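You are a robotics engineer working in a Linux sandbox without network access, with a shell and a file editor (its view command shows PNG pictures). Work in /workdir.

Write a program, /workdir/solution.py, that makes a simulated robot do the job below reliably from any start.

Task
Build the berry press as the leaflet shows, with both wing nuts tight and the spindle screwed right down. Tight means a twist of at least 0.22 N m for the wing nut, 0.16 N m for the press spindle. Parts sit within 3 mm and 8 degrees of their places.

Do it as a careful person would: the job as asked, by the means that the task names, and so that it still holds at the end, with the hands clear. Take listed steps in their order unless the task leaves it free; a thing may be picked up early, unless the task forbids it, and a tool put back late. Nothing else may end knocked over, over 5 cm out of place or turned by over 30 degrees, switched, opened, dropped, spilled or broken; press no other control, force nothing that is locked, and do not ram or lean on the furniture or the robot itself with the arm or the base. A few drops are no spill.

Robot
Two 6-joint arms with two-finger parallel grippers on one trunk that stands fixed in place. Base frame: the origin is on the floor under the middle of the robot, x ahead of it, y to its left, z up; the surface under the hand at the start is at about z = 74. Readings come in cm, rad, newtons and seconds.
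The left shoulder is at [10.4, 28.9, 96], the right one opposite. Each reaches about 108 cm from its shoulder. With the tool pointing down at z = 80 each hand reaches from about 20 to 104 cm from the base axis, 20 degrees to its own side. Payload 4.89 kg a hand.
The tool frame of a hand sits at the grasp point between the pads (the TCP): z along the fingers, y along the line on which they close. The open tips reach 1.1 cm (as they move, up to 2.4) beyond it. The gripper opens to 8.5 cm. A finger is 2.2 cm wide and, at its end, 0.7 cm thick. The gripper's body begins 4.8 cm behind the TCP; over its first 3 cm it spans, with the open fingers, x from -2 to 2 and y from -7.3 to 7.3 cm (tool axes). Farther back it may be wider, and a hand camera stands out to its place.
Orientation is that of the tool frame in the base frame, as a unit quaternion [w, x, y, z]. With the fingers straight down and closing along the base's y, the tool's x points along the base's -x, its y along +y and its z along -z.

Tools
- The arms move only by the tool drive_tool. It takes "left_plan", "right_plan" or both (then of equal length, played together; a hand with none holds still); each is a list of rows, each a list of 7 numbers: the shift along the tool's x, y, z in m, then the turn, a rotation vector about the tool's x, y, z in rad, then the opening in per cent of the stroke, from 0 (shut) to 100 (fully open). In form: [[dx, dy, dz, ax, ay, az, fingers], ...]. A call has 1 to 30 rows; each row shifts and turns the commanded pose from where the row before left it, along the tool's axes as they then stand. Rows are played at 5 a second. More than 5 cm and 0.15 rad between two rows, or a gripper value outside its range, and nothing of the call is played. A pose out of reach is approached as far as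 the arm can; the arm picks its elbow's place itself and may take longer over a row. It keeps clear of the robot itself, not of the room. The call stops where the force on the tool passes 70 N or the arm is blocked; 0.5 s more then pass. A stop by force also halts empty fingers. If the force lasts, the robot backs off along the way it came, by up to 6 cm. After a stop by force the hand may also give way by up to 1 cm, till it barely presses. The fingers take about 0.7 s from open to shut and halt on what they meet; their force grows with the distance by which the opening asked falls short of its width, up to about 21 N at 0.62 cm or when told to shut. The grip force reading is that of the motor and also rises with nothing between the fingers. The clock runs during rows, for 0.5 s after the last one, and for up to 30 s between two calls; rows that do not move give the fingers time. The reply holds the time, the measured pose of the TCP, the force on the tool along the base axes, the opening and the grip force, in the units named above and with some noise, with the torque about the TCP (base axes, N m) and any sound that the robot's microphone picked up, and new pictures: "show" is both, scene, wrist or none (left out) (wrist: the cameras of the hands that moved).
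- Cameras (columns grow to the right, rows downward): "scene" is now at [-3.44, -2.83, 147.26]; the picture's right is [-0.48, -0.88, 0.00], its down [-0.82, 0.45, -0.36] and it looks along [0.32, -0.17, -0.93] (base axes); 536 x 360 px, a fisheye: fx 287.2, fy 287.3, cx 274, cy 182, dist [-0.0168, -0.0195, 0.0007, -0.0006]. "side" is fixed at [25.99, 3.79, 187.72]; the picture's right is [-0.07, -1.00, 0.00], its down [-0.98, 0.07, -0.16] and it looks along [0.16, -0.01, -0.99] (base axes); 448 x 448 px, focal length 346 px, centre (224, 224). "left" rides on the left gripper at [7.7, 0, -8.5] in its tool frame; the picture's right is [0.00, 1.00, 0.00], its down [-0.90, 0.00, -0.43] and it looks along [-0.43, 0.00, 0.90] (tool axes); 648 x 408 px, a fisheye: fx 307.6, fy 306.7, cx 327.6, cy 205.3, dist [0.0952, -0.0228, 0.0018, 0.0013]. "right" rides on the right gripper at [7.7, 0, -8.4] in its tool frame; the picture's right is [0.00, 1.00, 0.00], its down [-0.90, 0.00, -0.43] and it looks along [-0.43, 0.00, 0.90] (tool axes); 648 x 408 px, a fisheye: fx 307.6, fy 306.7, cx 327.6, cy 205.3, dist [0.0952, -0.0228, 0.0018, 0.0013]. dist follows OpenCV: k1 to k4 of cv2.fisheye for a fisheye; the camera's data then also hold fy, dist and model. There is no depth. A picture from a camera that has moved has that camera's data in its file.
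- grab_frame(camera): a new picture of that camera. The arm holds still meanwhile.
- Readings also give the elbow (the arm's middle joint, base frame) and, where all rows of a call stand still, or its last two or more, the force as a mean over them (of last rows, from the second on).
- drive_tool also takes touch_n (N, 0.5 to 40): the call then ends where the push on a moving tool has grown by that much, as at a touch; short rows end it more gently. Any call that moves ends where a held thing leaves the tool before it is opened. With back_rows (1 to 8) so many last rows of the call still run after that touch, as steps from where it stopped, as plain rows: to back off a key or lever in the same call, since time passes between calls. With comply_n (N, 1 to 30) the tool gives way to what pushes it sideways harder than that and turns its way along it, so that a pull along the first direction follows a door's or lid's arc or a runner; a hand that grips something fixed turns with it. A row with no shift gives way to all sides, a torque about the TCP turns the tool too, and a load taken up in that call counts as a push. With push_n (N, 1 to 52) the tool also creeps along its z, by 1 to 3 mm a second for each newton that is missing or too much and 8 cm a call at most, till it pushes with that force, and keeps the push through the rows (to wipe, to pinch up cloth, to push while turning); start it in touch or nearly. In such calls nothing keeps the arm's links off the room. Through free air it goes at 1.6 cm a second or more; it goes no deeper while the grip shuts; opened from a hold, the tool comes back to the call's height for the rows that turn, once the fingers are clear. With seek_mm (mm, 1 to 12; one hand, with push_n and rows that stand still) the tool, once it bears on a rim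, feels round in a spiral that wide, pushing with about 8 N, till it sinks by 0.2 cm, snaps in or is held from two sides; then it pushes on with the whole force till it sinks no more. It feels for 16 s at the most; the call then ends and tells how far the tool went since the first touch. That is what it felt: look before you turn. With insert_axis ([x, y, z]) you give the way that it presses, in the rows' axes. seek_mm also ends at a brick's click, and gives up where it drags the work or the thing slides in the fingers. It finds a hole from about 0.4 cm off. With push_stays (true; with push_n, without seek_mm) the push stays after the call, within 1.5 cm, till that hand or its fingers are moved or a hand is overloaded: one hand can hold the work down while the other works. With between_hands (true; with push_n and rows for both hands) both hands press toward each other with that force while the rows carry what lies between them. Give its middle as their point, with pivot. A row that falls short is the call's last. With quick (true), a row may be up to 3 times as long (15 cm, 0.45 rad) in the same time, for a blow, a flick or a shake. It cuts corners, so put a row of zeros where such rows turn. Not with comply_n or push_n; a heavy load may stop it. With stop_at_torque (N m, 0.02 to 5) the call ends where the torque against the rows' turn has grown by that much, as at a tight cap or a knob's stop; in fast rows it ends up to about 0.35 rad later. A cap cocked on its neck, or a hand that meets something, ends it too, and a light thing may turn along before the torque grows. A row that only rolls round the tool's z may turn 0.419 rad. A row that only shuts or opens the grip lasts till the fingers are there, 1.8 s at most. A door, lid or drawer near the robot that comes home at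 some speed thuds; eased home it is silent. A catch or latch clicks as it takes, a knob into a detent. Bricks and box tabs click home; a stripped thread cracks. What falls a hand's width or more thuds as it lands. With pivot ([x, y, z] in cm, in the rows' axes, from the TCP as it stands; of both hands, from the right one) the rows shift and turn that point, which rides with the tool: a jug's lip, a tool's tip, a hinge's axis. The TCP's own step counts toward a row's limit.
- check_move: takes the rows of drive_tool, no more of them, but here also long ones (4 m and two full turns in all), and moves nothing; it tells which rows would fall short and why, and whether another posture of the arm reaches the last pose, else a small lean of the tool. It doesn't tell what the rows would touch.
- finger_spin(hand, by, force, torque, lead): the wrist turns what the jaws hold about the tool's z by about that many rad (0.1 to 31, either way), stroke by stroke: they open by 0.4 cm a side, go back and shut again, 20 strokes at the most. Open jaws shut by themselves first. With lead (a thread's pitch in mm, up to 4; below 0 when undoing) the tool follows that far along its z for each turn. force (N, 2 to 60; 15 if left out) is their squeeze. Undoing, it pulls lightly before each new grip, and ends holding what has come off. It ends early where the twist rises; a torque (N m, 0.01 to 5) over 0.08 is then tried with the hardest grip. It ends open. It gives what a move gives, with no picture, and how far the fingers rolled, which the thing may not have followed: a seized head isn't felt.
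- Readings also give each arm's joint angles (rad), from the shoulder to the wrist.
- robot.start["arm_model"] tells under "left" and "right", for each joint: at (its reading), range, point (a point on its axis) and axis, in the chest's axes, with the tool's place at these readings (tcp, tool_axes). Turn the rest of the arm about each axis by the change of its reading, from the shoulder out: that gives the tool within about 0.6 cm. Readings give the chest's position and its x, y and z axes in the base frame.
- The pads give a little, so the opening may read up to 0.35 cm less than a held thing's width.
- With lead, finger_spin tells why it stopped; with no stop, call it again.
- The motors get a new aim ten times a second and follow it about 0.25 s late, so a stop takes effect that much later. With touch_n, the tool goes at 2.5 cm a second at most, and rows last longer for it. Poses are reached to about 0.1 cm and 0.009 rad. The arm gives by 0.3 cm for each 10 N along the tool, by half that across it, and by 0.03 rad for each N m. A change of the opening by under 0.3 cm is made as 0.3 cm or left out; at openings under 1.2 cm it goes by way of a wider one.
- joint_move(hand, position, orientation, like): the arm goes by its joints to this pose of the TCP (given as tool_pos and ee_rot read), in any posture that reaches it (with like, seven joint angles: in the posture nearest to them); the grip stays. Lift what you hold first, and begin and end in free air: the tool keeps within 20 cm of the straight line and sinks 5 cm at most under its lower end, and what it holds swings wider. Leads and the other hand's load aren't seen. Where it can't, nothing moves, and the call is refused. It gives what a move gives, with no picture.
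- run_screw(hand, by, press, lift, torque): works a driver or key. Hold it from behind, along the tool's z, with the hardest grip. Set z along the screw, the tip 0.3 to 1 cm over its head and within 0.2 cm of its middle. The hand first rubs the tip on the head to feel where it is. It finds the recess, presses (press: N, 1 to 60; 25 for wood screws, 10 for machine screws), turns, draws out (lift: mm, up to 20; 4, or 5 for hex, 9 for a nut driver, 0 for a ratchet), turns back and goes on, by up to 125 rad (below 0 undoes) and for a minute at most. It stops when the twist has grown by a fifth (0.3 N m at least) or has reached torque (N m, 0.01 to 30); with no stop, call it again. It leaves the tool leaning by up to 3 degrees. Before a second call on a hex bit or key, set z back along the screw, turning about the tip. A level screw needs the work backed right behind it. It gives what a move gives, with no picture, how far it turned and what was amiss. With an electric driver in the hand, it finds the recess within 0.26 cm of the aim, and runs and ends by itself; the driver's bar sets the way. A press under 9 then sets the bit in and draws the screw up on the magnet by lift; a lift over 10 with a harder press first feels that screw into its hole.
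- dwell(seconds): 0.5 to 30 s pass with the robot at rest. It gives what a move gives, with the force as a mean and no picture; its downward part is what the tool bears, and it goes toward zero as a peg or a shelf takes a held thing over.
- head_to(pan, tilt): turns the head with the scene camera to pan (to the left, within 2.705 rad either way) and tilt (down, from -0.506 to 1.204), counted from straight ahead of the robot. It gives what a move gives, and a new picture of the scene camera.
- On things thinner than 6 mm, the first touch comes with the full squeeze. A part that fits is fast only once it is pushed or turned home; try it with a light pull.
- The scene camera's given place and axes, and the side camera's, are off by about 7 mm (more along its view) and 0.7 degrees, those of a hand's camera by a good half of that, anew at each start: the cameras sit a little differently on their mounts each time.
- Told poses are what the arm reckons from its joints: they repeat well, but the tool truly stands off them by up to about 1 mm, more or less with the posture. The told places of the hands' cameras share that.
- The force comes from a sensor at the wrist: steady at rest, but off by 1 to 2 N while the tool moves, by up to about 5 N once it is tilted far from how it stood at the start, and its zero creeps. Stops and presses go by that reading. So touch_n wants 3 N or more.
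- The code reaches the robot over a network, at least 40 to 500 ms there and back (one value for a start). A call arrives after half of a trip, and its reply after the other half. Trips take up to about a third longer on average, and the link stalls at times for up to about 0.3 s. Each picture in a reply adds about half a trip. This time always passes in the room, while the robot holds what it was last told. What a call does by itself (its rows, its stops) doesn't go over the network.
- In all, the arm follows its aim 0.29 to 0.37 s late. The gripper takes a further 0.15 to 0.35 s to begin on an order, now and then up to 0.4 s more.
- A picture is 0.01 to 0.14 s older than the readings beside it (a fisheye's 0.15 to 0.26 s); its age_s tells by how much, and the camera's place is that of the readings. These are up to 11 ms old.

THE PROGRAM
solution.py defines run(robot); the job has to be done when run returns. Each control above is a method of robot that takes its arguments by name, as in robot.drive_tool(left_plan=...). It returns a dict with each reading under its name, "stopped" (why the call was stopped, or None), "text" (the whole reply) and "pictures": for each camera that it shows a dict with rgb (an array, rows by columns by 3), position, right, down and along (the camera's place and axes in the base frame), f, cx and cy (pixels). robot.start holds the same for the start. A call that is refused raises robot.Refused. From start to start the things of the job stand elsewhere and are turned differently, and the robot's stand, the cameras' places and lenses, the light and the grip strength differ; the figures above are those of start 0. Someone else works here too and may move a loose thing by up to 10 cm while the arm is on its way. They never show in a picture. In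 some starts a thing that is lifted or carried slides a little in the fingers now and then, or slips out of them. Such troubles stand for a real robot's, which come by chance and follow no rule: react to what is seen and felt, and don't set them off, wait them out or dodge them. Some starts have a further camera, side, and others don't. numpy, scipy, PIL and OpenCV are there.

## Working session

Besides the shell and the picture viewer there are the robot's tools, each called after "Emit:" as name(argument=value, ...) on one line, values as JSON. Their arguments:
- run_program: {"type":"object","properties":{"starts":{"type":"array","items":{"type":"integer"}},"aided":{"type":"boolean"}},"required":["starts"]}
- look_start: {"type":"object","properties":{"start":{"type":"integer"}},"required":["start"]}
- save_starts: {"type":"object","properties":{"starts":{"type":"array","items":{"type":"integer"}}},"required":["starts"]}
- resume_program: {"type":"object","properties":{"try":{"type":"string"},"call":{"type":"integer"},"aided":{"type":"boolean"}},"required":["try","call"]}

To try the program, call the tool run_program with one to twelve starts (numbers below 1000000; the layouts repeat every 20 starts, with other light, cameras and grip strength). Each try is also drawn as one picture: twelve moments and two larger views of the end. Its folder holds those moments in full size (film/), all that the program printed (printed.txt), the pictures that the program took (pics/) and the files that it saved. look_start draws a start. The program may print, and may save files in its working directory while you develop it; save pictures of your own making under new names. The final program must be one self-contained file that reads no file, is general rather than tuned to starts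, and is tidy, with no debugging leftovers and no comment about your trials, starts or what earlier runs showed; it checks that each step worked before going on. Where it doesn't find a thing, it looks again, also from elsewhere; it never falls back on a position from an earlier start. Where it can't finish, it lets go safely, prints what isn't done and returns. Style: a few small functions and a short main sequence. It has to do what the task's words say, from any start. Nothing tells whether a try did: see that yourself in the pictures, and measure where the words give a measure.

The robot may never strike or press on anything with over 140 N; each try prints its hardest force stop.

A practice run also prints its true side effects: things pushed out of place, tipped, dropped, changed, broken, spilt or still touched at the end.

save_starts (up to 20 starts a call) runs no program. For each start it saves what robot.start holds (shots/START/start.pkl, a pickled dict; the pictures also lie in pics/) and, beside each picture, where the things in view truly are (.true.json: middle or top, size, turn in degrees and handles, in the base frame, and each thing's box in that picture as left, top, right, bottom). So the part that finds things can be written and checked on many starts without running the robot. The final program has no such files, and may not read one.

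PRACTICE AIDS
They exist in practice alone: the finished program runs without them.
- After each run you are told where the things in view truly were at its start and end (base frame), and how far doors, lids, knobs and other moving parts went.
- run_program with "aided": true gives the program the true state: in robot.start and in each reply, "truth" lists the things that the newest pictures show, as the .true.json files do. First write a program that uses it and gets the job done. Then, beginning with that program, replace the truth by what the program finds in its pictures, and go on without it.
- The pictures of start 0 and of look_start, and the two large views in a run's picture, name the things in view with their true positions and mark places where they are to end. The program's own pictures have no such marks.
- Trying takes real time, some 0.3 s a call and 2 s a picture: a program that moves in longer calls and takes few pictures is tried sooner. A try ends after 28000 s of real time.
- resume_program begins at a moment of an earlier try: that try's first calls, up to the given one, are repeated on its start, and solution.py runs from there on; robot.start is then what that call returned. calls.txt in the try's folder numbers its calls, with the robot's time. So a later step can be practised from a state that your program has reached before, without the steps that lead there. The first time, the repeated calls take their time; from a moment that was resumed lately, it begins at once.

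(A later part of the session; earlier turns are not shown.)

Emit:
run_program(starts=[0,1,2,3,4,5,6,7,8,13], aided=true)

```text
start 0: the program ran to its end; ended at 131 s after 67 calls; force stops 0; side effects: none; picture: runs/016_start0/film.png
truly, at the start (base frame, cm): press pan middle [45.4, -1.0, 81.6], turned -84.0 degrees; pressing plate middle [28.0, 23.0, 76.8], turned -179.0 degrees; oak stave middle [45.5, 38.2, 78.6], turned -75.0 degrees; oak stave middle [46.8, 33.4, 78.6], turned -75.0 degrees; oak stave middle [48.1, 28.6, 78.6], turned -75.0 degrees; oak stave middle [49.4, 23.7, 78.6], turned -75.0 degrees; oak stave middle [50.5, 39.6, 78.6], turned -75.0 degrees; oak stave middle [51.8, 34.7, 78.6], turned -75.0 degrees; oak stave middle [53.1, 29.9, 78.6], turned -75.0 degrees; oak stave middle [54.4, 25.1, 78.6], turned -75.0 degrees; steel hoop middle [54.2, -29.4, 74.9], turned -101.0 degrees; press beam middle [23.7, -1.0, 75.1], turned 112.0 degrees; wing nut middle [25.6, -22.4, 75.1], turned -66.0 degrees; wing nut middle [33.9, -30.0, 75.1], turned -133.0 degrees; press spindle middle [27.4, -44.9, 75.6], turned -175.0 degrees; press leaflet middle [73.0, 6.0, 87.3], turned -94.0 degrees
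truly, at the end (base frame, cm): press pan middle [45.4, -1.0, 81.6], turned -84.0 degrees; pressing plate middle [28.0, 23.0, 76.8], turned -179.0 degrees; oak stave middle [45.5, 38.2, 78.6], turned -75.0 degrees; oak stave middle [46.8, 33.4, 78.6], turned -75.0 degrees; oak stave middle [48.1, 28.6, 78.6], turned -75.0 degrees; oak stave middle [49.4, 23.7, 78.6], turned -75.0 degrees; oak stave middle [50.5, 39.6, 78.6], turned -75.0 degrees; oak stave middle [51.8, 34.7, 78.6], turned -75.0 degrees; oak stave middle [53.1, 29.9, 78.6], turned -75.0 degrees; oak stave middle [54.4, 25.1, 78.6], turned -75.0 degrees; steel hoop middle [54.2, -29.4, 74.9], turned -101.0 degrees; press beam middle [23.7, -1.0, 75.1], turned 112.0 degrees; wing nut middle [25.6, -22.4, 75.1], turned -66.0 degrees; wing nut middle [33.9, -30.0, 75.1], turned -133.0 degrees; press spindle middle [27.4, -44.9, 75.6], turned -175.0 degrees; spindle block middle [42.0, -36.0, 76.8], turned -90.0 degrees
Stopped at 'staves': the stave is no longer where it was. Not done: staves, plate, hoop, beam, first wing nut, second wing nut, spindle

start 1: the program ran to its end; ended at 119 s after 67 calls; force stops 0; side effects: none; picture: runs/016_start1/film.png
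truly, at the start (base frame, cm): press pan middle [46.8, -7.6, 81.6], turned -84.0 degrees; pressing plate middle [35.7, 27.2, 76.8], turned -123.0 degrees; oak stave middle [48.6, 26.2, 78.6], turned -70.0 degrees; oak stave middle [50.3, 21.5, 78.6], turned -70.0 degrees; oak stave middle [52.0, 16.8, 78.6], turned -70.0 degrees; oak stave middle [53.7, 12.1, 78.6], turned -70.0 degrees; oak stave middle [53.5, 28.0, 78.6], turned -70.0 degrees; oak stave middle [55.2, 23.3, 78.6], turned -70.0 degrees; oak stave middle [56.9, 18.6, 78.6], turned -70.0 degrees; oak stave middle [58.6, 13.9, 78.6], turned -70.0 degrees; steel hoop middle [46.6, -31.9, 74.9], turned 117.0 degrees; press beam middle [25.7, 3.3, 75.1], turned 76.0 degrees; wing nut middle [33.1, -32.5, 75.1], turned -66.0 degrees; wing nut middle [28.4, -35.6, 75.1], turned -98.0 degrees; press spindle middle [46.4, -50.2, 75.6], turned 2.0 degrees; stave rack middle [53.6, 20.0, 75.2], turned -70.0 degrees
truly, at the end (base frame, cm): press pan middle [46.8, -7.6, 81.6], turned -84.0 degrees; pressing plate middle [35.7, 27.2, 76.8], turned -123.0 degrees; oak stave middle [48.6, 26.2, 78.6], turned -70.0 degrees; oak stave middle [50.3, 21.5, 78.6], turned -70.0 degrees; oak stave middle [52.0, 16.8, 78.6], turned -70.0 degrees; oak stave middle [53.7, 12.1, 78.6], turned -70.0 degrees; oak stave middle [53.5, 28.0, 78.6], turned -70.0 degrees; oak stave middle [55.2, 23.3, 78.6], turned -70.0 degrees; oak stave middle [56.9, 18.6, 78.6], turned -70.0 degrees; oak stave middle [58.6, 13.9, 78.6], turned -70.0 degrees; steel hoop middle [46.6, -31.9, 74.9], turned 117.0 degrees; press beam middle [25.7, 3.3, 75.1], turned 76.0 degrees; wing nut middle [33.1, -32.5, 75.1], turned -66.0 degrees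; wing nut middle [28.4, -35.6, 75.1], turned -98.0 degrees; press spindle middle [46.4, -50.2, 75.6], turned 2.0 degrees; spindle block middle [45.1, -45.8, 76.8], turned -59.0 degrees
Stopped at 'staves': the stave is no longer where it was. Not done: staves, plate, hoop, beam, first wing nut, second wing nut, spindle

start 2: the program ran to its end; ended at 122 s after 67 calls; force stops 0; side effects: none; picture: runs/016_start2/film.png
truly, at the start (base frame, cm): press pan middle [45.7, -1.3, 81.6], turned -94.0 degrees; pressing plate middle [29.1, 24.3, 76.8], turned -70.0 degrees; oak stave middle [42.3, 33.8, 78.6], turned -98.0 degrees; oak stave middle [41.6, 28.8, 78.6], turned -98.0 degrees; oak stave middle [40.9, 23.9, 78.6], turned -98.0 degrees; oak stave middle [40.2, 18.9, 78.6], turned -98.0 degrees; oak stave middle [47.5, 33.0, 78.6], turned -98.0 degrees; oak stave middle [46.8, 28.1, 78.6], turned -98.0 degrees; oak stave middle [46.0, 23.1, 78.6], turned -98.0 degrees; oak stave middle [45.3, 18.2, 78.6], turned -98.0 degrees; steel hoop middle [45.8, -27.9, 74.9], turned -97.0 degrees; press beam middle [25.5, -1.5, 75.1], turned -106.0 degrees; wing nut middle [27.9, -23.5, 75.1], turned -62.0 degrees; wing nut middle [23.5, -34.4, 75.1], turned -59.0 degrees; press spindle middle [54.5, -46.5, 75.6], turned -134.0 degrees; press leaflet middle [75.0, -17.3, 87.3], turned -93.0 degrees
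truly, at the end (base frame, cm): press pan middle [45.7, -1.3, 81.6], turned -94.0 degrees; pressing plate middle [29.1, 24.3, 76.8], turned -70.0 degrees; oak stave middle [42.3, 33.8, 78.6], turned -98.0 degrees; oak stave middle [41.6, 28.8, 78.6], turned -98.0 degrees; oak stave middle [40.9, 23.9, 78.6], turned -98.0 degrees; oak stave middle [40.2, 18.9, 78.6], turned -98.0 degrees; oak stave middle [47.5, 33.0, 78.6], turned -98.0 degrees; oak stave middle [46.8, 28.1, 78.6], turned -98.0 degrees; oak stave middle [46.0, 23.1, 78.6], turned -98.0 degrees; oak stave middle [45.3, 18.2, 78.6], turned -98.0 degrees; steel hoop middle [45.8, -27.9, 74.9], turned -97.0 degrees; press beam middle [25.5, -1.5, 75.1], turned -106.0 degrees; wing nut middle [27.9, -23.5, 75.1], turned -62.0 degrees; wing nut middle [23.5, -34.4, 75.1], turned -59.0 degrees; press spindle middle [54.5, -46.5, 75.6], turned -134.0 degrees; spindle block middle [42.0, -41.0, 76.8], turned -90.0 degrees
Stopped at 'staves': the stave is no longer where it was. Not done: staves, plate, hoop, beam, first wing nut, second wing nut, spindle

start 3: the program ran to its end; ended at 122 s after 67 calls; force stops 0; side effects: none; picture: runs/016_start3/film.png
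truly, at the start (base frame, cm): press pan middle [47.7, -8.8, 81.6], turned -175.0 degrees; pressing plate middle [35.8, 24.7, 76.8], turned -129.0 degrees; oak stave middle [50.1, 30.1, 78.6], turned -76.0 degrees; oak stave middle [51.3, 25.3, 78.6], turned -76.0 degrees; oak stave middle [52.5, 20.4, 78.6], turned -76.0 degrees; oak stave middle [53.7, 15.6, 78.6], turned -76.0 degrees; oak stave middle [55.1, 31.4, 78.6], turned -76.0 degrees; oak stave middle [56.4, 26.5, 78.6], turned -76.0 degrees; oak stave middle [57.6, 21.7, 78.6], turned -76.0 degrees; oak stave middle [58.8, 16.8, 78.6], turned -76.0 degrees; steel hoop middle [54.3, -33.8, 74.9], turned -177.0 degrees; press beam middle [31.1, -12.0, 75.1], turned -87.0 degrees; wing nut middle [41.4, -29.8, 75.1], turned 161.0 degrees; wing nut middle [41.9, -35.2, 75.1], turned 134.0 degrees; press spindle middle [62.5, -48.6, 75.6], turned -134.0 degrees; stave rack middle [54.4, 23.5, 75.2], turned -76.0 degrees
truly, at the end (base frame, cm): press pan middle [47.7, -8.8, 81.6], turned -175.0 degrees; pressing plate middle [35.8, 24.7, 76.8], turned -129.0 degrees; oak stave middle [50.1, 30.1, 78.6], turned -76.0 degrees; oak stave middle [51.3, 25.3, 78.6], turned -76.0 degrees; oak stave middle [52.5, 20.4, 78.6], turned -76.0 degrees; oak stave middle [53.7, 15.6, 78.6], turned -76.0 degrees; oak stave middle [55.1, 31.4, 78.6], turned -76.0 degrees; oak stave middle [56.4, 26.5, 78.6], turned -76.0 degrees; oak stave middle [57.6, 21.7, 78.6], turned -76.0 degrees; oak stave middle [58.8, 16.8, 78.6], turned -76.0 degrees; steel hoop middle [54.3, -33.8, 74.9], turned -177.0 degrees; press beam middle [31.1, -12.0, 75.1], turned -87.0 degrees; wing nut middle [41.4, -29.8, 75.1], turned 161.0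 degrees; wing nut middle [41.9, -35.2, 75.1], turned 134.0 degrees; press spindle middle [62.5, -48.6, 75.6], turned -134.0 degrees; spindle block middle [47.0, -46.0, 76.8], turned -90.0 degrees
Stopped at 'staves': the stave is no longer where it was. Not done: staves, plate, hoop, beam, first wing nut, second wing nut, spindle

start 4: the program ran to its end; ended at 145 s after 67 calls; force stops 0; side effects: none; picture: runs/016_start4/film.png
truly, at the start (base frame, cm): press pan middle [57.4, -4.5, 81.6], turned -178.0 degrees; pressing plate middle [43.0, 23.1, 76.8], turned 48.0 degrees; oak stave middle [62.3, 29.9, 78.6], turned -93.0 degrees; oak stave middle [62.0, 24.9, 78.6], turned -93.0 degrees; oak stave middle [61.7, 19.9, 78.6], turned -93.0 degrees; oak stave middle [61.4, 14.9, 78.6], turned -93.0 degrees; oak stave middle [67.5, 29.6, 78.6], turned -93.0 degrees; oak stave middle [67.2, 24.6, 78.6], turned -93.0 degrees; oak stave middle [66.9, 19.6, 78.6], turned -93.0 degrees; oak stave middle [66.6, 14.6, 78.6], turned -93.0 degrees; steel hoop middle [60.9, -28.9, 74.9], turned 155.0 degrees; press beam middle [34.2, 1.8, 75.1], turned 80.0 degrees; wing nut middle [37.5, -23.1, 75.1], turned 96.0 degrees; wing nut middle [39.6, -35.9, 75.1], turned 12.0 degrees; press spindle middle [67.0, -56.2, 75.6], turned -71.0 degrees; press leaflet middle [83.4, -13.5, 87.3], turned -89.0 degrees
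truly, at the end (base frame, cm): press pan middle [57.4, -4.5, 81.6], turned -178.0 degrees; pressing plate middle [43.0, 23.1, 76.8], turned 48.0 degrees; oak stave middle [62.3, 29.9, 78.6], turned -93.0 degrees; oak stave middle [62.0, 24.9, 78.6], turned -93.0 degrees; oak stave middle [61.7, 19.9, 78.6], turned -93.0 degrees; oak stave middle [61.4, 14.9, 78.6], turned -93.0 degrees; oak stave middle [67.5, 29.6, 78.6], turned -93.0 degrees; oak stave middle [67.2, 24.6, 78.6], turned -93.0 degrees; oak stave middle [66.9, 19.6, 78.6], turned -93.0 degrees; oak stave middle [66.6, 14.6, 78.6], turned -93.0 degrees; steel hoop middle [60.9, -28.9, 74.9], turned 155.0 degrees; press beam middle [34.2, 1.8, 75.1], turned 80.0 degrees; wing nut middle [37.5, -23.1, 75.1], turned 96.0 degrees; wing nut middle [39.6, -35.9, 75.1], turned 12.0 degrees; press spindle middle [67.0, -56.2, 75.6], turned -71.0 degrees; spindle block middle [52.0, -46.0, 76.8], turned -90.0 degrees
Stopped at 'staves': the stave is no longer where it was. Not done: staves, plate, hoop, beam, first wing nut, second wing nut, spindle

start 5: the program ran to its end; ended at 415 s after 224 calls; force stops 0; side effects: none; picture: runs/016_start5/film.png
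truly, at the start (base frame, cm): press pan middle [51.9, -8.4, 81.6], turned -103.0 degrees; pressing plate middle [32.7, 19.8, 76.8], turned 97.0 degrees; oak stave middle [53.7, 29.1, 78.6], turned -116.0 degrees; oak stave middle [51.5, 24.6, 78.6], turned -116.0 degrees; oak stave middle [49.3, 20.1, 78.6], turned -116.0 degrees; oak stave middle [47.1, 15.6, 78.6], turned -116.0 degrees; oak stave middle [58.4, 26.8, 78.6], turned -116.0 degrees; oak stave middle [56.2, 22.3, 78.6], turned -116.0 degrees; oak stave middle [54.0, 17.8, 78.6], turned -116.0 degrees; oak stave middle [51.7, 13.3, 78.6], turned -116.0 degrees; steel hoop middle [55.4, -32.5, 74.9], turned -26.0 degrees; press beam middle [28.6, -1.7, 75.1], turned -83.0 degrees; wing nut middle [36.2, -25.7, 75.1], turned -170.0 degrees; wing nut middle [34.7, -35.0, 75.1], turned 155.0 degrees; press spindle middle [55.7, -49.3, 75.6], turned 60.0 degrees; stave rack middle [52.7, 21.2, 75.2], turned -116.0 degrees
truly, at the end (base frame, cm): press pan middle [51.9, -8.4, 81.6], turned -103.0 degrees; pressing plate middle [53.2, -8.7, 80.2], turned 85.0 degrees; oak stave middle [48.0, -7.5, 79.4], turned 77.0 degrees; oak stave middle [50.3, -4.3, 79.4], turned -148.0 degrees; oak stave middle [51.9, -13.8, 79.4], turned 167.0 degrees; oak stave middle [54.3, -3.7, 79.4], turned 167.0 degrees; oak stave middle [57.5, -5.9, 79.4], turned 122.0 degrees; oak stave middle [58.2, -9.9, 79.4], turned 77.0 degrees; oak stave middle [55.8, -13.1, 79.4], turned -148.0 degrees; oak stave middle [48.7, -11.5, 79.4], turned 122.0 degrees; steel hoop middle [55.2, -32.7, 74.9], turned -27.0 degrees; press beam middle [28.6, -1.7, 75.1], turned -83.0 degrees; wing nut middle [36.2, -25.7, 75.1], turned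 -170.0 degrees; wing nut middle [34.7, -35.0, 75.1], turned 155.0 degrees; press spindle middle [55.7, -49.3, 75.6], turned 60.0 degrees; spindle block middle [47.0, -46.0, 76.8], turned -90.0 degrees
Stopped at 'hoop': the hoop slipped out. Not done: hoop, beam, first wing nut, second wing nut, spindle

start 6: the program ran to its end; ended at 125 s after 67 calls; force stops 0; side effects: none; picture: runs/016_start6/film.png
truly, at the start (base frame, cm): press pan middle [59.1, -7.2, 81.6], turned -4.0 degrees; pressing plate middle [52.1, 13.8, 76.8], turned 116.0 degrees; oak stave middle [68.3, 28.3, 78.6], turned -103.0 degrees; oak stave middle [67.2, 23.5, 78.6], turned -103.0 degrees; oak stave middle [66.1, 18.6, 78.6], turned -103.0 degrees; oak stave middle [65.1, 13.7, 78.6], turned -103.0 degrees; oak stave middle [73.4, 27.2, 78.6], turned -103.0 degrees; oak stave middle [72.3, 22.3, 78.6], turned -103.0 degrees; oak stave middle [71.2, 17.4, 78.6], turned -103.0 degrees; oak stave middle [70.1, 12.6, 78.6], turned -103.0 degrees; steel hoop middle [58.2, -29.8, 74.9], turned -65.0 degrees; press beam middle [39.5, -5.7, 75.1], turned -92.0 degrees; wing nut middle [44.1, -26.3, 75.1], turned 99.0 degrees; wing nut middle [38.6, -28.4, 75.1], turned 158.0 degrees; press spindle middle [42.6, -42.8, 75.6], turned 60.0 degrees; press leaflet middle [86.5, -15.3, 87.3], turned -100.0 degrees
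truly, at the end (base frame, cm): press pan middle [59.1, -7.2, 81.6], turned -4.0 degrees; pressing plate middle [52.1, 13.8, 76.8], turned 116.0 degrees; oak stave middle [68.3, 28.3, 78.6], turned -103.0 degrees; oak stave middle [67.2, 23.5, 78.6], turned -103.0 degrees; oak stave middle [66.1, 18.6, 78.6], turned -103.0 degrees; oak stave middle [65.1, 13.7, 78.6], turned -103.0 degrees; oak stave middle [73.4, 27.2, 78.6], turned -103.0 degrees; oak stave middle [72.3, 22.3, 78.6], turned -103.0 degrees; oak stave middle [71.2, 17.4, 78.6], turned -103.0 degrees; oak stave middle [70.1, 12.6, 78.6], turned -103.0 degrees; steel hoop middle [58.2, -29.8, 74.9], turned -65.0 degrees; press beam middle [39.5, -5.7, 75.1], turned -92.0 degrees; wing nut middle [44.1, -26.3, 75.1], turned 99.0 degrees; wing nut middle [38.6, -28.4, 75.1], turned 158.0 degrees; press spindle middle [42.6, -42.8, 75.6], turned 60.0 degrees; spindle block middle [57.0, -46.0, 76.8], turned -90.0 degrees
Stopped at 'staves': the stave is no longer where it was. Not done: staves, plate, hoop, beam, first wing nut, second wing nut, spindle

start 7: the program ran to its end; ended at 255 s after 151 calls; force stops 0; side effects: none; picture: runs/016_start7/film.png
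truly, at the start (base frame, cm): press pan middle [53.1, -7.9, 81.6], turned -104.0 degrees; pressing plate middle [34.9, 18.0, 76.8], turned 167.0 degrees; oak stave middle [52.6, 30.3, 78.6], turned -87.0 degrees; oak stave middle [52.9, 25.3, 78.6], turned -87.0 degrees; oak stave middle [53.2, 20.3, 78.6], turned -87.0 degrees; oak stave middle [53.5, 15.3, 78.6], turned -87.0 degrees; oak stave middle [57.8, 30.6, 78.6], turned -87.0 degrees; oak stave middle [58.1, 25.6, 78.6], turned -87.0 degrees; oak stave middle [58.4, 20.6, 78.6], turned -87.0 degrees; oak stave middle [58.7, 15.6, 78.6], turned -87.0 degrees; steel hoop middle [49.8, -33.0, 74.9], turned 25.0 degrees; press beam middle [31.8, -12.2, 75.1], turned -110.0 degrees; wing nut middle [33.5, -27.6, 75.1], turned -13.0 degrees; wing nut middle [32.1, -40.8, 75.1], turned 78.0 degrees; press spindle middle [34.5, -49.0, 75.6], turned -176.0 degrees; stave rack middle [55.7, 23.0, 75.2], turned -87.0 degrees
truly, at the end (base frame, cm): press pan middle [53.1, -7.9, 81.6], turned -104.0 degrees; pressing plate middle [34.9, 18.0, 76.8], turned 167.0 degrees; oak stave middle [49.3, -6.9, 79.4], turned -104.0 degrees; oak stave middle [51.6, -3.8, 79.4], turned 31.0 degrees; oak stave middle [53.0, -13.3, 79.4], turned -14.0 degrees; oak stave middle [55.6, -3.2, 79.4], turned -14.0 degrees; oak stave middle [58.0, 30.5, 78.6], turned -88.0 degrees; oak stave middle [58.2, 25.5, 78.6], turned -88.0 degrees; oak stave middle [58.3, 20.5, 78.6], turned -88.0 degrees; oak stave middle [58.5, 15.5, 78.6], turned -88.0 degrees; steel hoop middle [49.8, -33.0, 74.9], turned 25.0 degrees; press beam middle [31.8, -12.2, 75.1], turned -110.0 degrees; wing nut middle [33.5, -27.6, 75.1], turned -13.0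 degrees; wing nut middle [32.1, -40.8, 75.1], turned 78.0 degrees; press spindle middle [34.5, -49.0, 75.6], turned -176.0 degrees; spindle block middle [47.0, -46.0, 76.8], turned -90.0 degrees
Stopped at 'staves': the stave is no longer where it was. Not done: staves, plate, hoop, beam, first wing nut, second wing nut, spindle

start 8: the program ran to its end; ended at 135 s after 67 calls; force stops 0; side effects: none; picture: runs/016_start8/film.png
truly, at the start (base frame, cm): press pan middle [42.5, -7.2, 81.6], turned -95.0 degrees; pressing plate middle [38.7, 14.9, 76.8], turned 89.0 degrees; oak stave middle [53.4, 30.6, 78.6], turned -112.0 degrees; oak stave middle [51.6, 26.0, 78.6], turned -112.0 degrees; oak stave middle [49.7, 21.3, 78.6], turned -112.0 degrees; oak stave middle [47.8, 16.7, 78.6], turned -112.0 degrees; oak stave middle [58.3, 28.6, 78.6], turned -112.0 degrees; oak stave middle [56.4, 24.0, 78.6], turned -112.0 degrees; oak stave middle [54.5, 19.4, 78.6], turned -112.0 degrees; oak stave middle [52.6, 14.7, 78.6], turned -112.0 degrees; steel hoop middle [49.5, -32.6, 74.9], turned 84.0 degrees; press beam middle [26.8, -7.9, 75.1], turned -99.0 degrees; wing nut middle [34.7, -33.2, 75.1], turned -169.0 degrees; wing nut middle [24.3, -32.5, 75.1], turned 13.0 degrees; press spindle middle [35.7, -52.0, 75.6], turned -171.0 degrees; press leaflet middle [71.4, -16.7, 87.3], turned -87.0 degrees
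truly, at the end (base frame, cm): press pan middle [42.5, -7.2, 81.6], turned -95.0 degrees; pressing plate middle [38.7, 14.9, 76.8], turned 89.0 degrees; oak stave middle [53.4, 30.6, 78.6], turned -112.0 degrees; oak stave middle [51.6, 26.0, 78.6], turned -112.0 degrees; oak stave middle [49.7, 21.3, 78.6], turned -112.0 degrees; oak stave middle [47.8, 16.7, 78.6], turned -112.0 degrees; oak stave middle [58.3, 28.6, 78.6], turned -112.0 degrees; oak stave middle [56.4, 24.0, 78.6], turned -112.0 degrees; oak stave middle [54.5, 19.4, 78.6], turned -112.0 degrees; oak stave middle [52.6, 14.7, 78.6], turned -112.0 degrees; steel hoop middle [49.5, -32.6, 74.9], turned 84.0 degrees; press beam middle [26.8, -7.9, 75.1], turned -99.0 degrees; wing nut middle [34.7, -33.2, 75.1], turned -169.0 degrees; wing nut middle [24.3, -32.5, 75.1], turned 13.0 degrees; press spindle middle [35.7, -52.0, 75.6], turned -171.0 degrees; spindle block middle [42.0, -46.0, 76.8], turned -90.0 degrees
Stopped at 'staves': the stave is no longer where it was. Not done: staves, plate, hoop, beam, first wing nut, second wing nut, spindle

start 13: the program crashed; ended at 1059 s after 603 calls; force stops 0; side effects: none; picture: runs/016_start13/film.png
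truly, at the start (base frame, cm): press pan middle [56.7, -7.6, 81.6], turned -5.0 degrees; pressing plate middle [37.1, 9.7, 76.8], turned 104.0 degrees; oak stave middle [59.5, 28.0, 78.6], turned -115.0 degrees; oak stave middle [57.4, 23.4, 78.6], turned -115.0 degrees; oak stave middle [55.3, 18.9, 78.6], turned -115.0 degrees; oak stave middle [53.2, 14.4, 78.6], turned -115.0 degrees; oak stave middle [64.2, 25.8, 78.6], turned -115.0 degrees; oak stave middle [62.1, 21.3, 78.6], turned -115.0 degrees; oak stave middle [60.0, 16.7, 78.6], turned -115.0 degrees; oak stave middle [57.9, 12.2, 78.6], turned -115.0 degrees; steel hoop middle [50.2, -30.3, 74.9], turned -178.0 degrees; press beam middle [36.4, -9.9, 75.1], turned 71.0 degrees; wing nut middle [37.8, -35.8, 75.1], turned 40.0 degrees; wing nut middle [41.1, -46.1, 75.1], turned 145.0 degrees; press spindle middle [52.9, -48.0, 75.8], turned 144.0 degrees; press leaflet middle [83.6, -12.6, 87.3], turned -90.0 degrees
truly, at the end (base frame, cm): press pan middle [56.7, -7.6, 81.6], turned -5.0 degrees; pressing plate middle [56.8, -6.4, 80.2], turned 98.0 degrees; oak stave middle [56.4, -11.6, 79.4], turned 175.0 degrees; oak stave middle [52.8, -9.7, 79.4], turned 130.0 degrees; oak stave middle [62.0, -6.8, 79.4], turned 85.0 degrees; oak stave middle [51.6, -5.9, 79.4], turned 85.0 degrees; oak stave middle [53.4, -2.4, 79.4], turned -140.0 degrees; oak stave middle [57.2, -1.2, 79.4], turned 175.0 degrees; oak stave middle [60.8, -3.1, 79.4], turned 130.0 degrees; oak stave middle [60.2, -10.4, 79.4], turned -140.0 degrees; steel hoop middle [56.7, -6.5, 82.8], turned 176.0 degrees; press beam middle [56.8, -6.3, 87.3], turned -5.0 degrees; wing nut middle [46.4, -5.5, 89.1], turned 147.0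 degrees; wing nut middle [67.2, -7.3, 89.1], turned 177.0 degrees; press spindle middle [56.8, -6.3, 87.3], turned -140.0 degrees; spindle block middle [57.8, -47.0, 76.8], turned -94.0 degrees
The press is built.
Traceback (most recent call last):
  File "solution.py", line 974, in run
    _run0(_Robot(robot)); _log('end')
    ~~~~~^^^^^^^^^^^^^^^
  File "solution.py", line 910, in run
    hand.go_home()
    ~~~~~~~~~~~~^^
  File "solution.py", line 532, in go_home
    self.travel(self.home)
    ~~~~~~~~~~~^^^^^^^^^^^
  File "solution.py", line 510, in travel
    raise Failed(f"the {self.side} hand was stopped on its way")
<run_path>.Failed: the right hand was stopped on its way
```

```bash
cd /workdir && wc -l src/*.py dev/*.py && cat src/a_geom.py src/b_vision.py src/c_shapes.py
```

```text
   86 src/a_geom.py
  134 src/b_vision.py
  112 src/c_shapes.py
   97 src/d_find.py
  112 src/e_hand.py
   47 src/f_parts.py
  322 src/g_job.py
   52 dev/ba.py
   50 dev/base.py
   80 dev/base2.py
   64 dev/dbg.py
   42 dev/dv.py
   27 dev/e1.py
   54 dev/e2.py
   47 dev/e3.py
   36 dev/e4.py
   10 dev/list.py
   14 dev/m1.py
   16 dev/m2.py
   10 dev/mont.py
   10 dev/t1.py
   31 dev/t2.py
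   14 dev/t3.py
   17 dev/t4.py
   19 dev/t5.py
   18 dev/t6.py
   14 dev/t7.py
   55 dev/vis0.py
   32 dev/x0.py
   26 dev/x1.py
   25 dev/x2.py
   17 dev/x3.py
   31 dev/x4.py
   22 dev/x5.py
   23 dev/x6.py
   22 dev/x7.py
 1788 total
"""Builds the berry press: staves, plate, hoop, beam, wing nuts, spindle.

Lengths are in cm, angles in rad, and poses are 4 x 4 matrices in the base frame.
"""
from collections import namedtuple

import cv2
import numpy as np
from numpy.linalg import inv, norm
from scipy.ndimage import binary_dilation, grey_dilation, map_coordinates
from scipy.optimize import least_squares
from scipy.spatial.transform import Rotation

X, Y, Z = np.eye(3)
PI = np.pi
TABLE = 74.0


class Failed(Exception):
    """A step could not be done."""


# ---------------------------------------------------------------- poses

def shift(by):
    pose = np.eye(4)
    pose[:3, 3] = by
    return pose


def turn(rotvec):
    pose = np.eye(4)
    pose[:3, :3] = Rotation.from_rotvec(rotvec).as_matrix()
    return pose


def nudge(change):
    return shift(change[:3]) @ turn(change[3:])


def level(position, yaw=0.0):
    return shift(position) @ turn(yaw * Z)


def at(pose):
    return pose[:3, 3].copy()


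def distance(one, other):
    return norm(at(one) - at(other))


def yaw_of(pose):
    return np.arctan2(-pose[0, 1], pose[1, 1])


def rotvec_of(pose):
    return Rotation.from_matrix(pose[:3, :3]).as_rotvec()


def apply(pose, points):
    return np.asarray(points) @ pose[:3, :3].T + pose[:3, 3]


def wrap(angle, period=2 * PI):
    return (angle + period / 2) % period - period / 2


def unit(vectors):
    return vectors / (norm(vectors, axis=-1, keepdims=True) + 1e-12)


def pointing(position, yaw=0.0, pitch=0.0):
    """A tool pose with the fingers down; a positive pitch lowers the camera's side."""
    return level(position, yaw) @ turn((PI - pitch) * Y)


def raised(pose, height):
    return shift((height - pose[2, 3]) * Z) @ pose


def tip_reach(opening):
    """How far the finger tips stand out beyond the TCP."""
    return np.sqrt(5.7 ** 2 - (opening / 2 - 0.55) ** 2) - 3.3


# ---------------------------------------------------------------- pictures

class View:
    """A picture of a hand camera, with the camera's pose corrected by its mount."""

    def __init__(self, picture, tool, opening, mount):
        self.rgb, self.tool, self.opening = picture["rgb"], tool, opening
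        self.smooth = cv2.GaussianBlur((self.rgb / np.float32(255)) ** 2.2, (0, 0), 0.6)
        self.focal = np.array([picture["f"], picture["fy"]])
        self.centre = np.array([picture["cx"], picture["cy"]])
        self.bulge = np.r_[np.array(picture["dist"])[::-1], 1.0]
        axes = np.column_stack([picture["right"], picture["down"], picture["along"]])
        self.told = shift(picture["position"]) @ turn(Rotation.from_matrix(axes).as_rotvec())
        self.pose = self.told @ mount

    def project(self, points):
        local = apply(inv(self.pose), points)
        angle = np.arctan2(norm(local[..., :2], axis=-1), local[..., 2])
        radius = angle * np.polyval(self.bulge, np.minimum(angle, 1.3) ** 2)
        return unit(local[..., :2]) * radius[..., None] * self.focal + self.centre

    def shows(self, points):
        """Which points lie in the picture and not behind the gripper."""
        pixel = self.project(points)
        seen = np.all((pixel > 3) & (pixel < np.array(self.rgb.shape[1::-1]) - 4), axis=-1)
        eye = apply(inv(self.tool), at(self.pose))
        rays = apply(inv(self.tool), points) - eye
        for x in (-1.1, 0.0, 1.2):
            part = (x - eye[0]) / np.minimum(rays[..., 0], -1e-6)
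            out = abs(eye[1] + part * rays[..., 1]) - self.opening / 2
            up = tip_reach(self.opening) - eye[2] - part * rays[..., 2]
            finger = (out > 0.03) & (up > -0.1) & ((out < 1.4) | (up > 3.9))
            seen &= ~((part < 1) & (finger | (up > 7)))
        return seen


def edge_peaks(view, edges, pose, reach):
    """Searches across each of the edges for steps in colour.

    Gives the visible edge points, their pixels and normals, and for each half pixel
    along a normal the strength of a step there and its exact offset.
    """
    edges = edges[view.shows(apply(pose, edges[:, :3]))]
    points = edges[:, :3]
    pixel = view.project(apply(pose, points))
    along = unit(view.project(apply(pose, points + 0.01 * edges[:, 3:6])) - pixel)
    normal = along[:, ::-1] * [-1, 1]
    bright = np.sign(np.sum(normal * (view.project(apply(pose, points + 0.01 * edges[:, 6:])) - pixel), 1))
    steps = np.arange(-reach - 3, reach + 3.1, 0.5)
    spots = pixel[:, None] + steps[:, None] * normal[:, None]
    light = np.stack([map_coordinates(view.smooth[..., c], [spots[..., 1], spots[..., 0]], order=1, mode="nearest")
                      for c in range(3)], -1)
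    tone = 255 * light ** (1 / 2.2)
    change = tone[:, 4:] - tone[:, :-4]
    contrast = norm(change, axis=-1) * (change.sum(-1) * bright[:, None] >= 0)
    slope = norm(light[:, 4:] - light[:, :-4], axis=-1)
    before, here, after = slope[:, :-4], slope[:, 2:-2], slope[:, 4:]
    is_peak = (here >= slope[:, 1:-3]) & (here > slope[:, 3:-1]) & (here >= before) & (here > after)
    strength = is_peak * (1 - np.exp(-(contrast[:, 2:-2] / 22) ** 2))
    offset = steps[4:-4] + (after - before) / np.maximum(2 * (2 * here - before - after), 1e-9)
    return points, pixel, normal, strength, np.where(is_peak, offset, 0)


def pixel_rates(view, pose, points, normal):
    """How far each edge point moves along its normal for each of six changes of pose."""
    pixel = view.project(apply(pose, points))
    return np.column_stack([np.sum(normal * (view.project(apply(pose @ nudge(1e-4 * step), points)) - pixel), 1)
                            for step in np.eye(6)]) / 1e-4


def nearest_edges(view, edges, pose, reach):
    """The visible edge points, the pixels of the nearest steps, their normals and strengths."""
    points, pixel, normal, strength, offset = edge_peaks(view, edges, pose, reach)
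    best = np.arange(len(points)), np.argmax(strength / (1 + (offset / reach) ** 2), axis=1)
    return points, pixel + offset[best][:, None] * normal, normal, strength[best]


def outline(shape, view, pose):
    return shape(apply(inv(pose), at(view.pose)))


def match(view, shape, pose):
    """The share of the shape's edges that lie on steps in the view."""
    points, found, _, strength = nearest_edges(view, outline(shape, view, pose), pose, 2)
    gap = norm(found - view.project(apply(pose, points)), axis=1)
    return np.sum((strength > 0.3) & (gap < 1.3)) / max(len(gap), 25)


def scan(views, shape, pose, slack):
    """Tries many poses within about the slack, and gives the one with most edges on steps."""
    rates, strengths, reach = [], [], 40
    for view in views:
        points, _, normal, strength, _ = edge_peaks(view, outline(shape, view, pose), pose, reach)
        rates.append(pixel_rates(view, pose, points, normal) * slack)
        strengths.append(strength)
    rates, strengths = np.vstack(rates), np.vstack(strengths)
    rng, best = np.random.default_rng(0), np.zeros((1, 6))
    for spread, blur in ((1.0, 4.0), (0.4, 3.0), (0.2, 2.0), (0.08, 1.5), (0.04, 1.5)):
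        cone = -abs(np.arange(-blur, blur + 0.1, 0.5))[None] / blur
        field = np.pad(grey_dilation(strengths, structure=cone), ((0, 0), (1, 1)))
        trials = best[rng.integers(len(best), size=2500)]
        trials = trials + rng.normal(size=trials.shape) * spread * rng.uniform(0.2, 1.3, (2500, 1)) * (slack > 0)
        trials = np.vstack([best, trials])
        cell = np.clip(np.rint(2 * trials @ rates.T).astype(int) + 2 * reach + 1, 0, 4 * reach + 2)
        score = field[np.arange(len(rates)), cell].sum(1) / max(len(rates), 1) - 0.004 * np.sum(trials ** 2, 1)
        best = trials[np.argsort(-score)[:40]]
    return pose @ nudge(best[0] * slack)


def fit(views, shape, guess, slack):
    """The pose near the guess at which the shape's edges match the views, and the share that match.

    The slack tells how far off the guess may be along and about each of the shape's axes.
    """
    slack = np.array(slack, float)
    pose = scan(views, shape, scan(views, shape, guess, slack), slack / 3)
    for reach, scale in ((3, 1.5), (2, 0.8), (2, 0.5), (2, 0.4)):
        rates, gaps, strengths = [], [], []
        for view in views:
            points, found, normal, strength = nearest_edges(view, outline(shape, view, pose), pose, reach)
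            rates.append(pixel_rates(view, pose, points, normal) * slack)
            gaps.append(np.sum(normal * (found - view.project(apply(pose, points))), 1))
            strengths.append(strength)
        rates, gaps, strengths = np.vstack(rates), np.hstack(gaps), np.hstack(strengths)
        gone = inv(guess) @ pose
        gone = np.r_[at(gone), rotvec_of(gone)] * slack / (slack ** 2 + 1e-12)
        step = np.zeros(6)
        for _ in range(6):
            weighted = rates.T * strengths / (scale ** 2 + (gaps - rates @ step) ** 2)
            step = np.linalg.solve(weighted @ rates + np.eye(6), weighted @ gaps - gone)
        pose = pose @ nudge(step * slack)
    return pose, np.sum((strengths > 0.3) & (abs(gaps - rates @ step) < 0.9)) / max(len(gaps), 25)


# ---------------------------------------------------------------- the parts' edges
# An edge point is a row: its place, the edge's direction, and the way to its brighter side (or zeros).
# A shape gives a part's edge points in the part's own frame, as seen from the eye.

def line(start, end, count, bright=(0, 0, 0)):
    start, end = np.array(start, float), np.array(end, float)
    points = start + np.linspace(0, 1, count + 2)[1:-1, None] * (end - start)
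    return np.hstack([points, np.tile(np.r_[unit(end - start), bright], (count, 1))])


def circle(centre, radius, count, inside=0):
    """inside is 1 where the inside is the brighter side, -1 where it is the darker."""
    angle = np.arange(count) * 2 * PI / count
    out = np.column_stack([np.cos(angle), np.sin(angle), 0 * angle])
    return np.hstack([centre + radius * out, np.cross(Z, out), -inside * out])


def rectangle(centre, half_x, half_y, counts, inside=0):
    x, y = half_x * X, half_y * Y
    return np.vstack([line(centre + s * a - b, centre + s * a + b, count, -inside * s * a)
                      for a, b, count in ((y, x, counts[0]), (x, y, counts[1])) for s in (1, -1)])


def flanks(eye, foot, radius, height, count):
    """The two outlines of an upright cylinder."""
    toward = (eye - foot) * [1, 1, 0]
    cos = min(radius / (norm(toward) + 1e-9), 1.0)
    feet = [foot + radius * (cos * unit(toward) + s * np.sqrt(1 - cos ** 2) * np.cross(Z, unit(toward)))
            for s in (1, -1)]
    return np.vstack([line(point, point + height * Z, count) for point in feet])


def placed(pose, edges):
    return np.hstack([apply(pose, edges[:, :3]), edges[:, 3:6] @ pose[:3, :3].T, edges[:, 6:] @ pose[:3, :3].T])


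def lying(shape, pose):
    """The shape as it is when its own frame has that pose."""
    return lambda eye: placed(pose, shape(apply(inv(pose), eye)))


def turned(eye, sections):
    """The visible edges of a stack of cylinders, each given by its foot, its top and its radius."""
    edges = np.vstack([edge for foot, top, radius in sections for edge in (
        flanks(eye, foot * Z, radius, top - foot, int(5 * (top - foot))),
        circle(foot * Z, radius, int(16 * radius)), circle(top * Z, radius, int(16 * radius)))])
    rays = edges[:, None, :3] + unit(eye - edges[:, None, :3]) * np.arange(0.2, 10, 0.2)[:, None]
    out, up = norm(rays[..., :2], axis=-1), rays[..., 2]
    hidden = np.any([(foot < up) & (up < top) & (out < radius - 0.02) for foot, top, radius in sections], (0, 2))
    return edges[~hidden]


# The pan's origin is the middle of its platform, with the posts on its x axis.
PLATFORM, POST, SHOULDER, BEAM_TOP, STUD_TOP = 3.4, 10.4, 8.8, 10.55, 11.8
SLOTS = [turn(k * PI / 4 * Z) @ level(5.21 * X, PI / 2) for k in range(8)]
RACK_PLACES = [shift([x, y, 0]) for y in (2.6, -2.6) for x in (-7.5, -2.5, 2.5, 7.5)]


def slot_edges(eye):
    return np.vstack([placed(slot, rectangle(0 * Z, 1.85, 0.45, (8, 2), -1)) for slot in SLOTS])


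def post_edges(eye):
    return np.vstack([edges for foot in (POST * X, -POST * X) for edges in (
        flanks(eye, foot, 0.8, SHOULDER, 10), circle(foot + SHOULDER * Z, 0.8, 14),
        flanks(eye, foot + SHOULDER * Z, 0.4, 3, 6))])


def pan_edges(eye):
    rim = [circle(-0.69 * Z, 8.5, 50, 1), circle(-0.69 * Z, 8.1, 50, -1)]
    return np.vstack([slot_edges(eye)[::2], post_edges(eye), *rim])


def rack_edges(eye):
    return rectangle(2.35 * Z, 10.4, 4.4, (30, 16), 1)


def stave_edges(eye):
    """A stave seen edge on. Its origin is where it is gripped, 1.3 below the middle of its top."""
    near = np.sign(eye[0])
    across = [line([x * near, -0.36, z], [x * near, 0.36, z], 8) for x, z in ((1.8, -6.63), (1.8, 1.23), (-1.76, 1.27))]
    return np.vstack(across + [line([1.75 * near, y, -6.7], [1.75 * near, y, 1.3], 14) for y in (0.4, -0.4)])


def plate_edges(eye):
    return np.vstack([circle(1.35 * Z, 4.37, 70, 1), circle(1.45 * Z, 1.83, 24, -1), circle(5.55 * Z, 1.05, 16)])


def hoop_edges(eye):
    return np.vstack([circle(1.8 * Z, 6.36, 70, 1), circle(1.8 * Z, 4.91, 60, -1)])


def beam_edges(eye):
    return np.vstack([rectangle(1.75 * Z, 11.98, 1.48, (30, 4), 1), circle(2.17 * Z, 0.78, 14, -1),
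                      circle(2.17 * Z, 1.34, 18)] + [circle([x, 0, 1.75], 0.49, 14, -1) for x in (POST, -POST)])


def nut_edges(eye):
    return np.vstack([circle(1.26 * Z, 0.43, 14, -1), circle(1.26 * Z, 0.85, 20)]
                     + [rectangle(np.array([x, 0, 2.13]), 0.42, 0.19, (3, 1)) for x in (1.6, -1.6)])


def spindle_edges(eye):
    """The spindle's origin is the middle of its knob."""
    edges = turned(eye, [(-6.75, -3.9, 0.42), (-3.9, -1.87, 0.54), (-1.87, -0.8, 1.03), (-0.8, 0.9, 2.03)])
    return edges[(abs(edges[:, 2]) > 0.79)]


def block_edges(eye):
    return np.vstack([circle(5.6 * Z, 0.71, 16, -1), rectangle(5.6 * Z, 2.8, 2.8, (10, 10), 1)])
```

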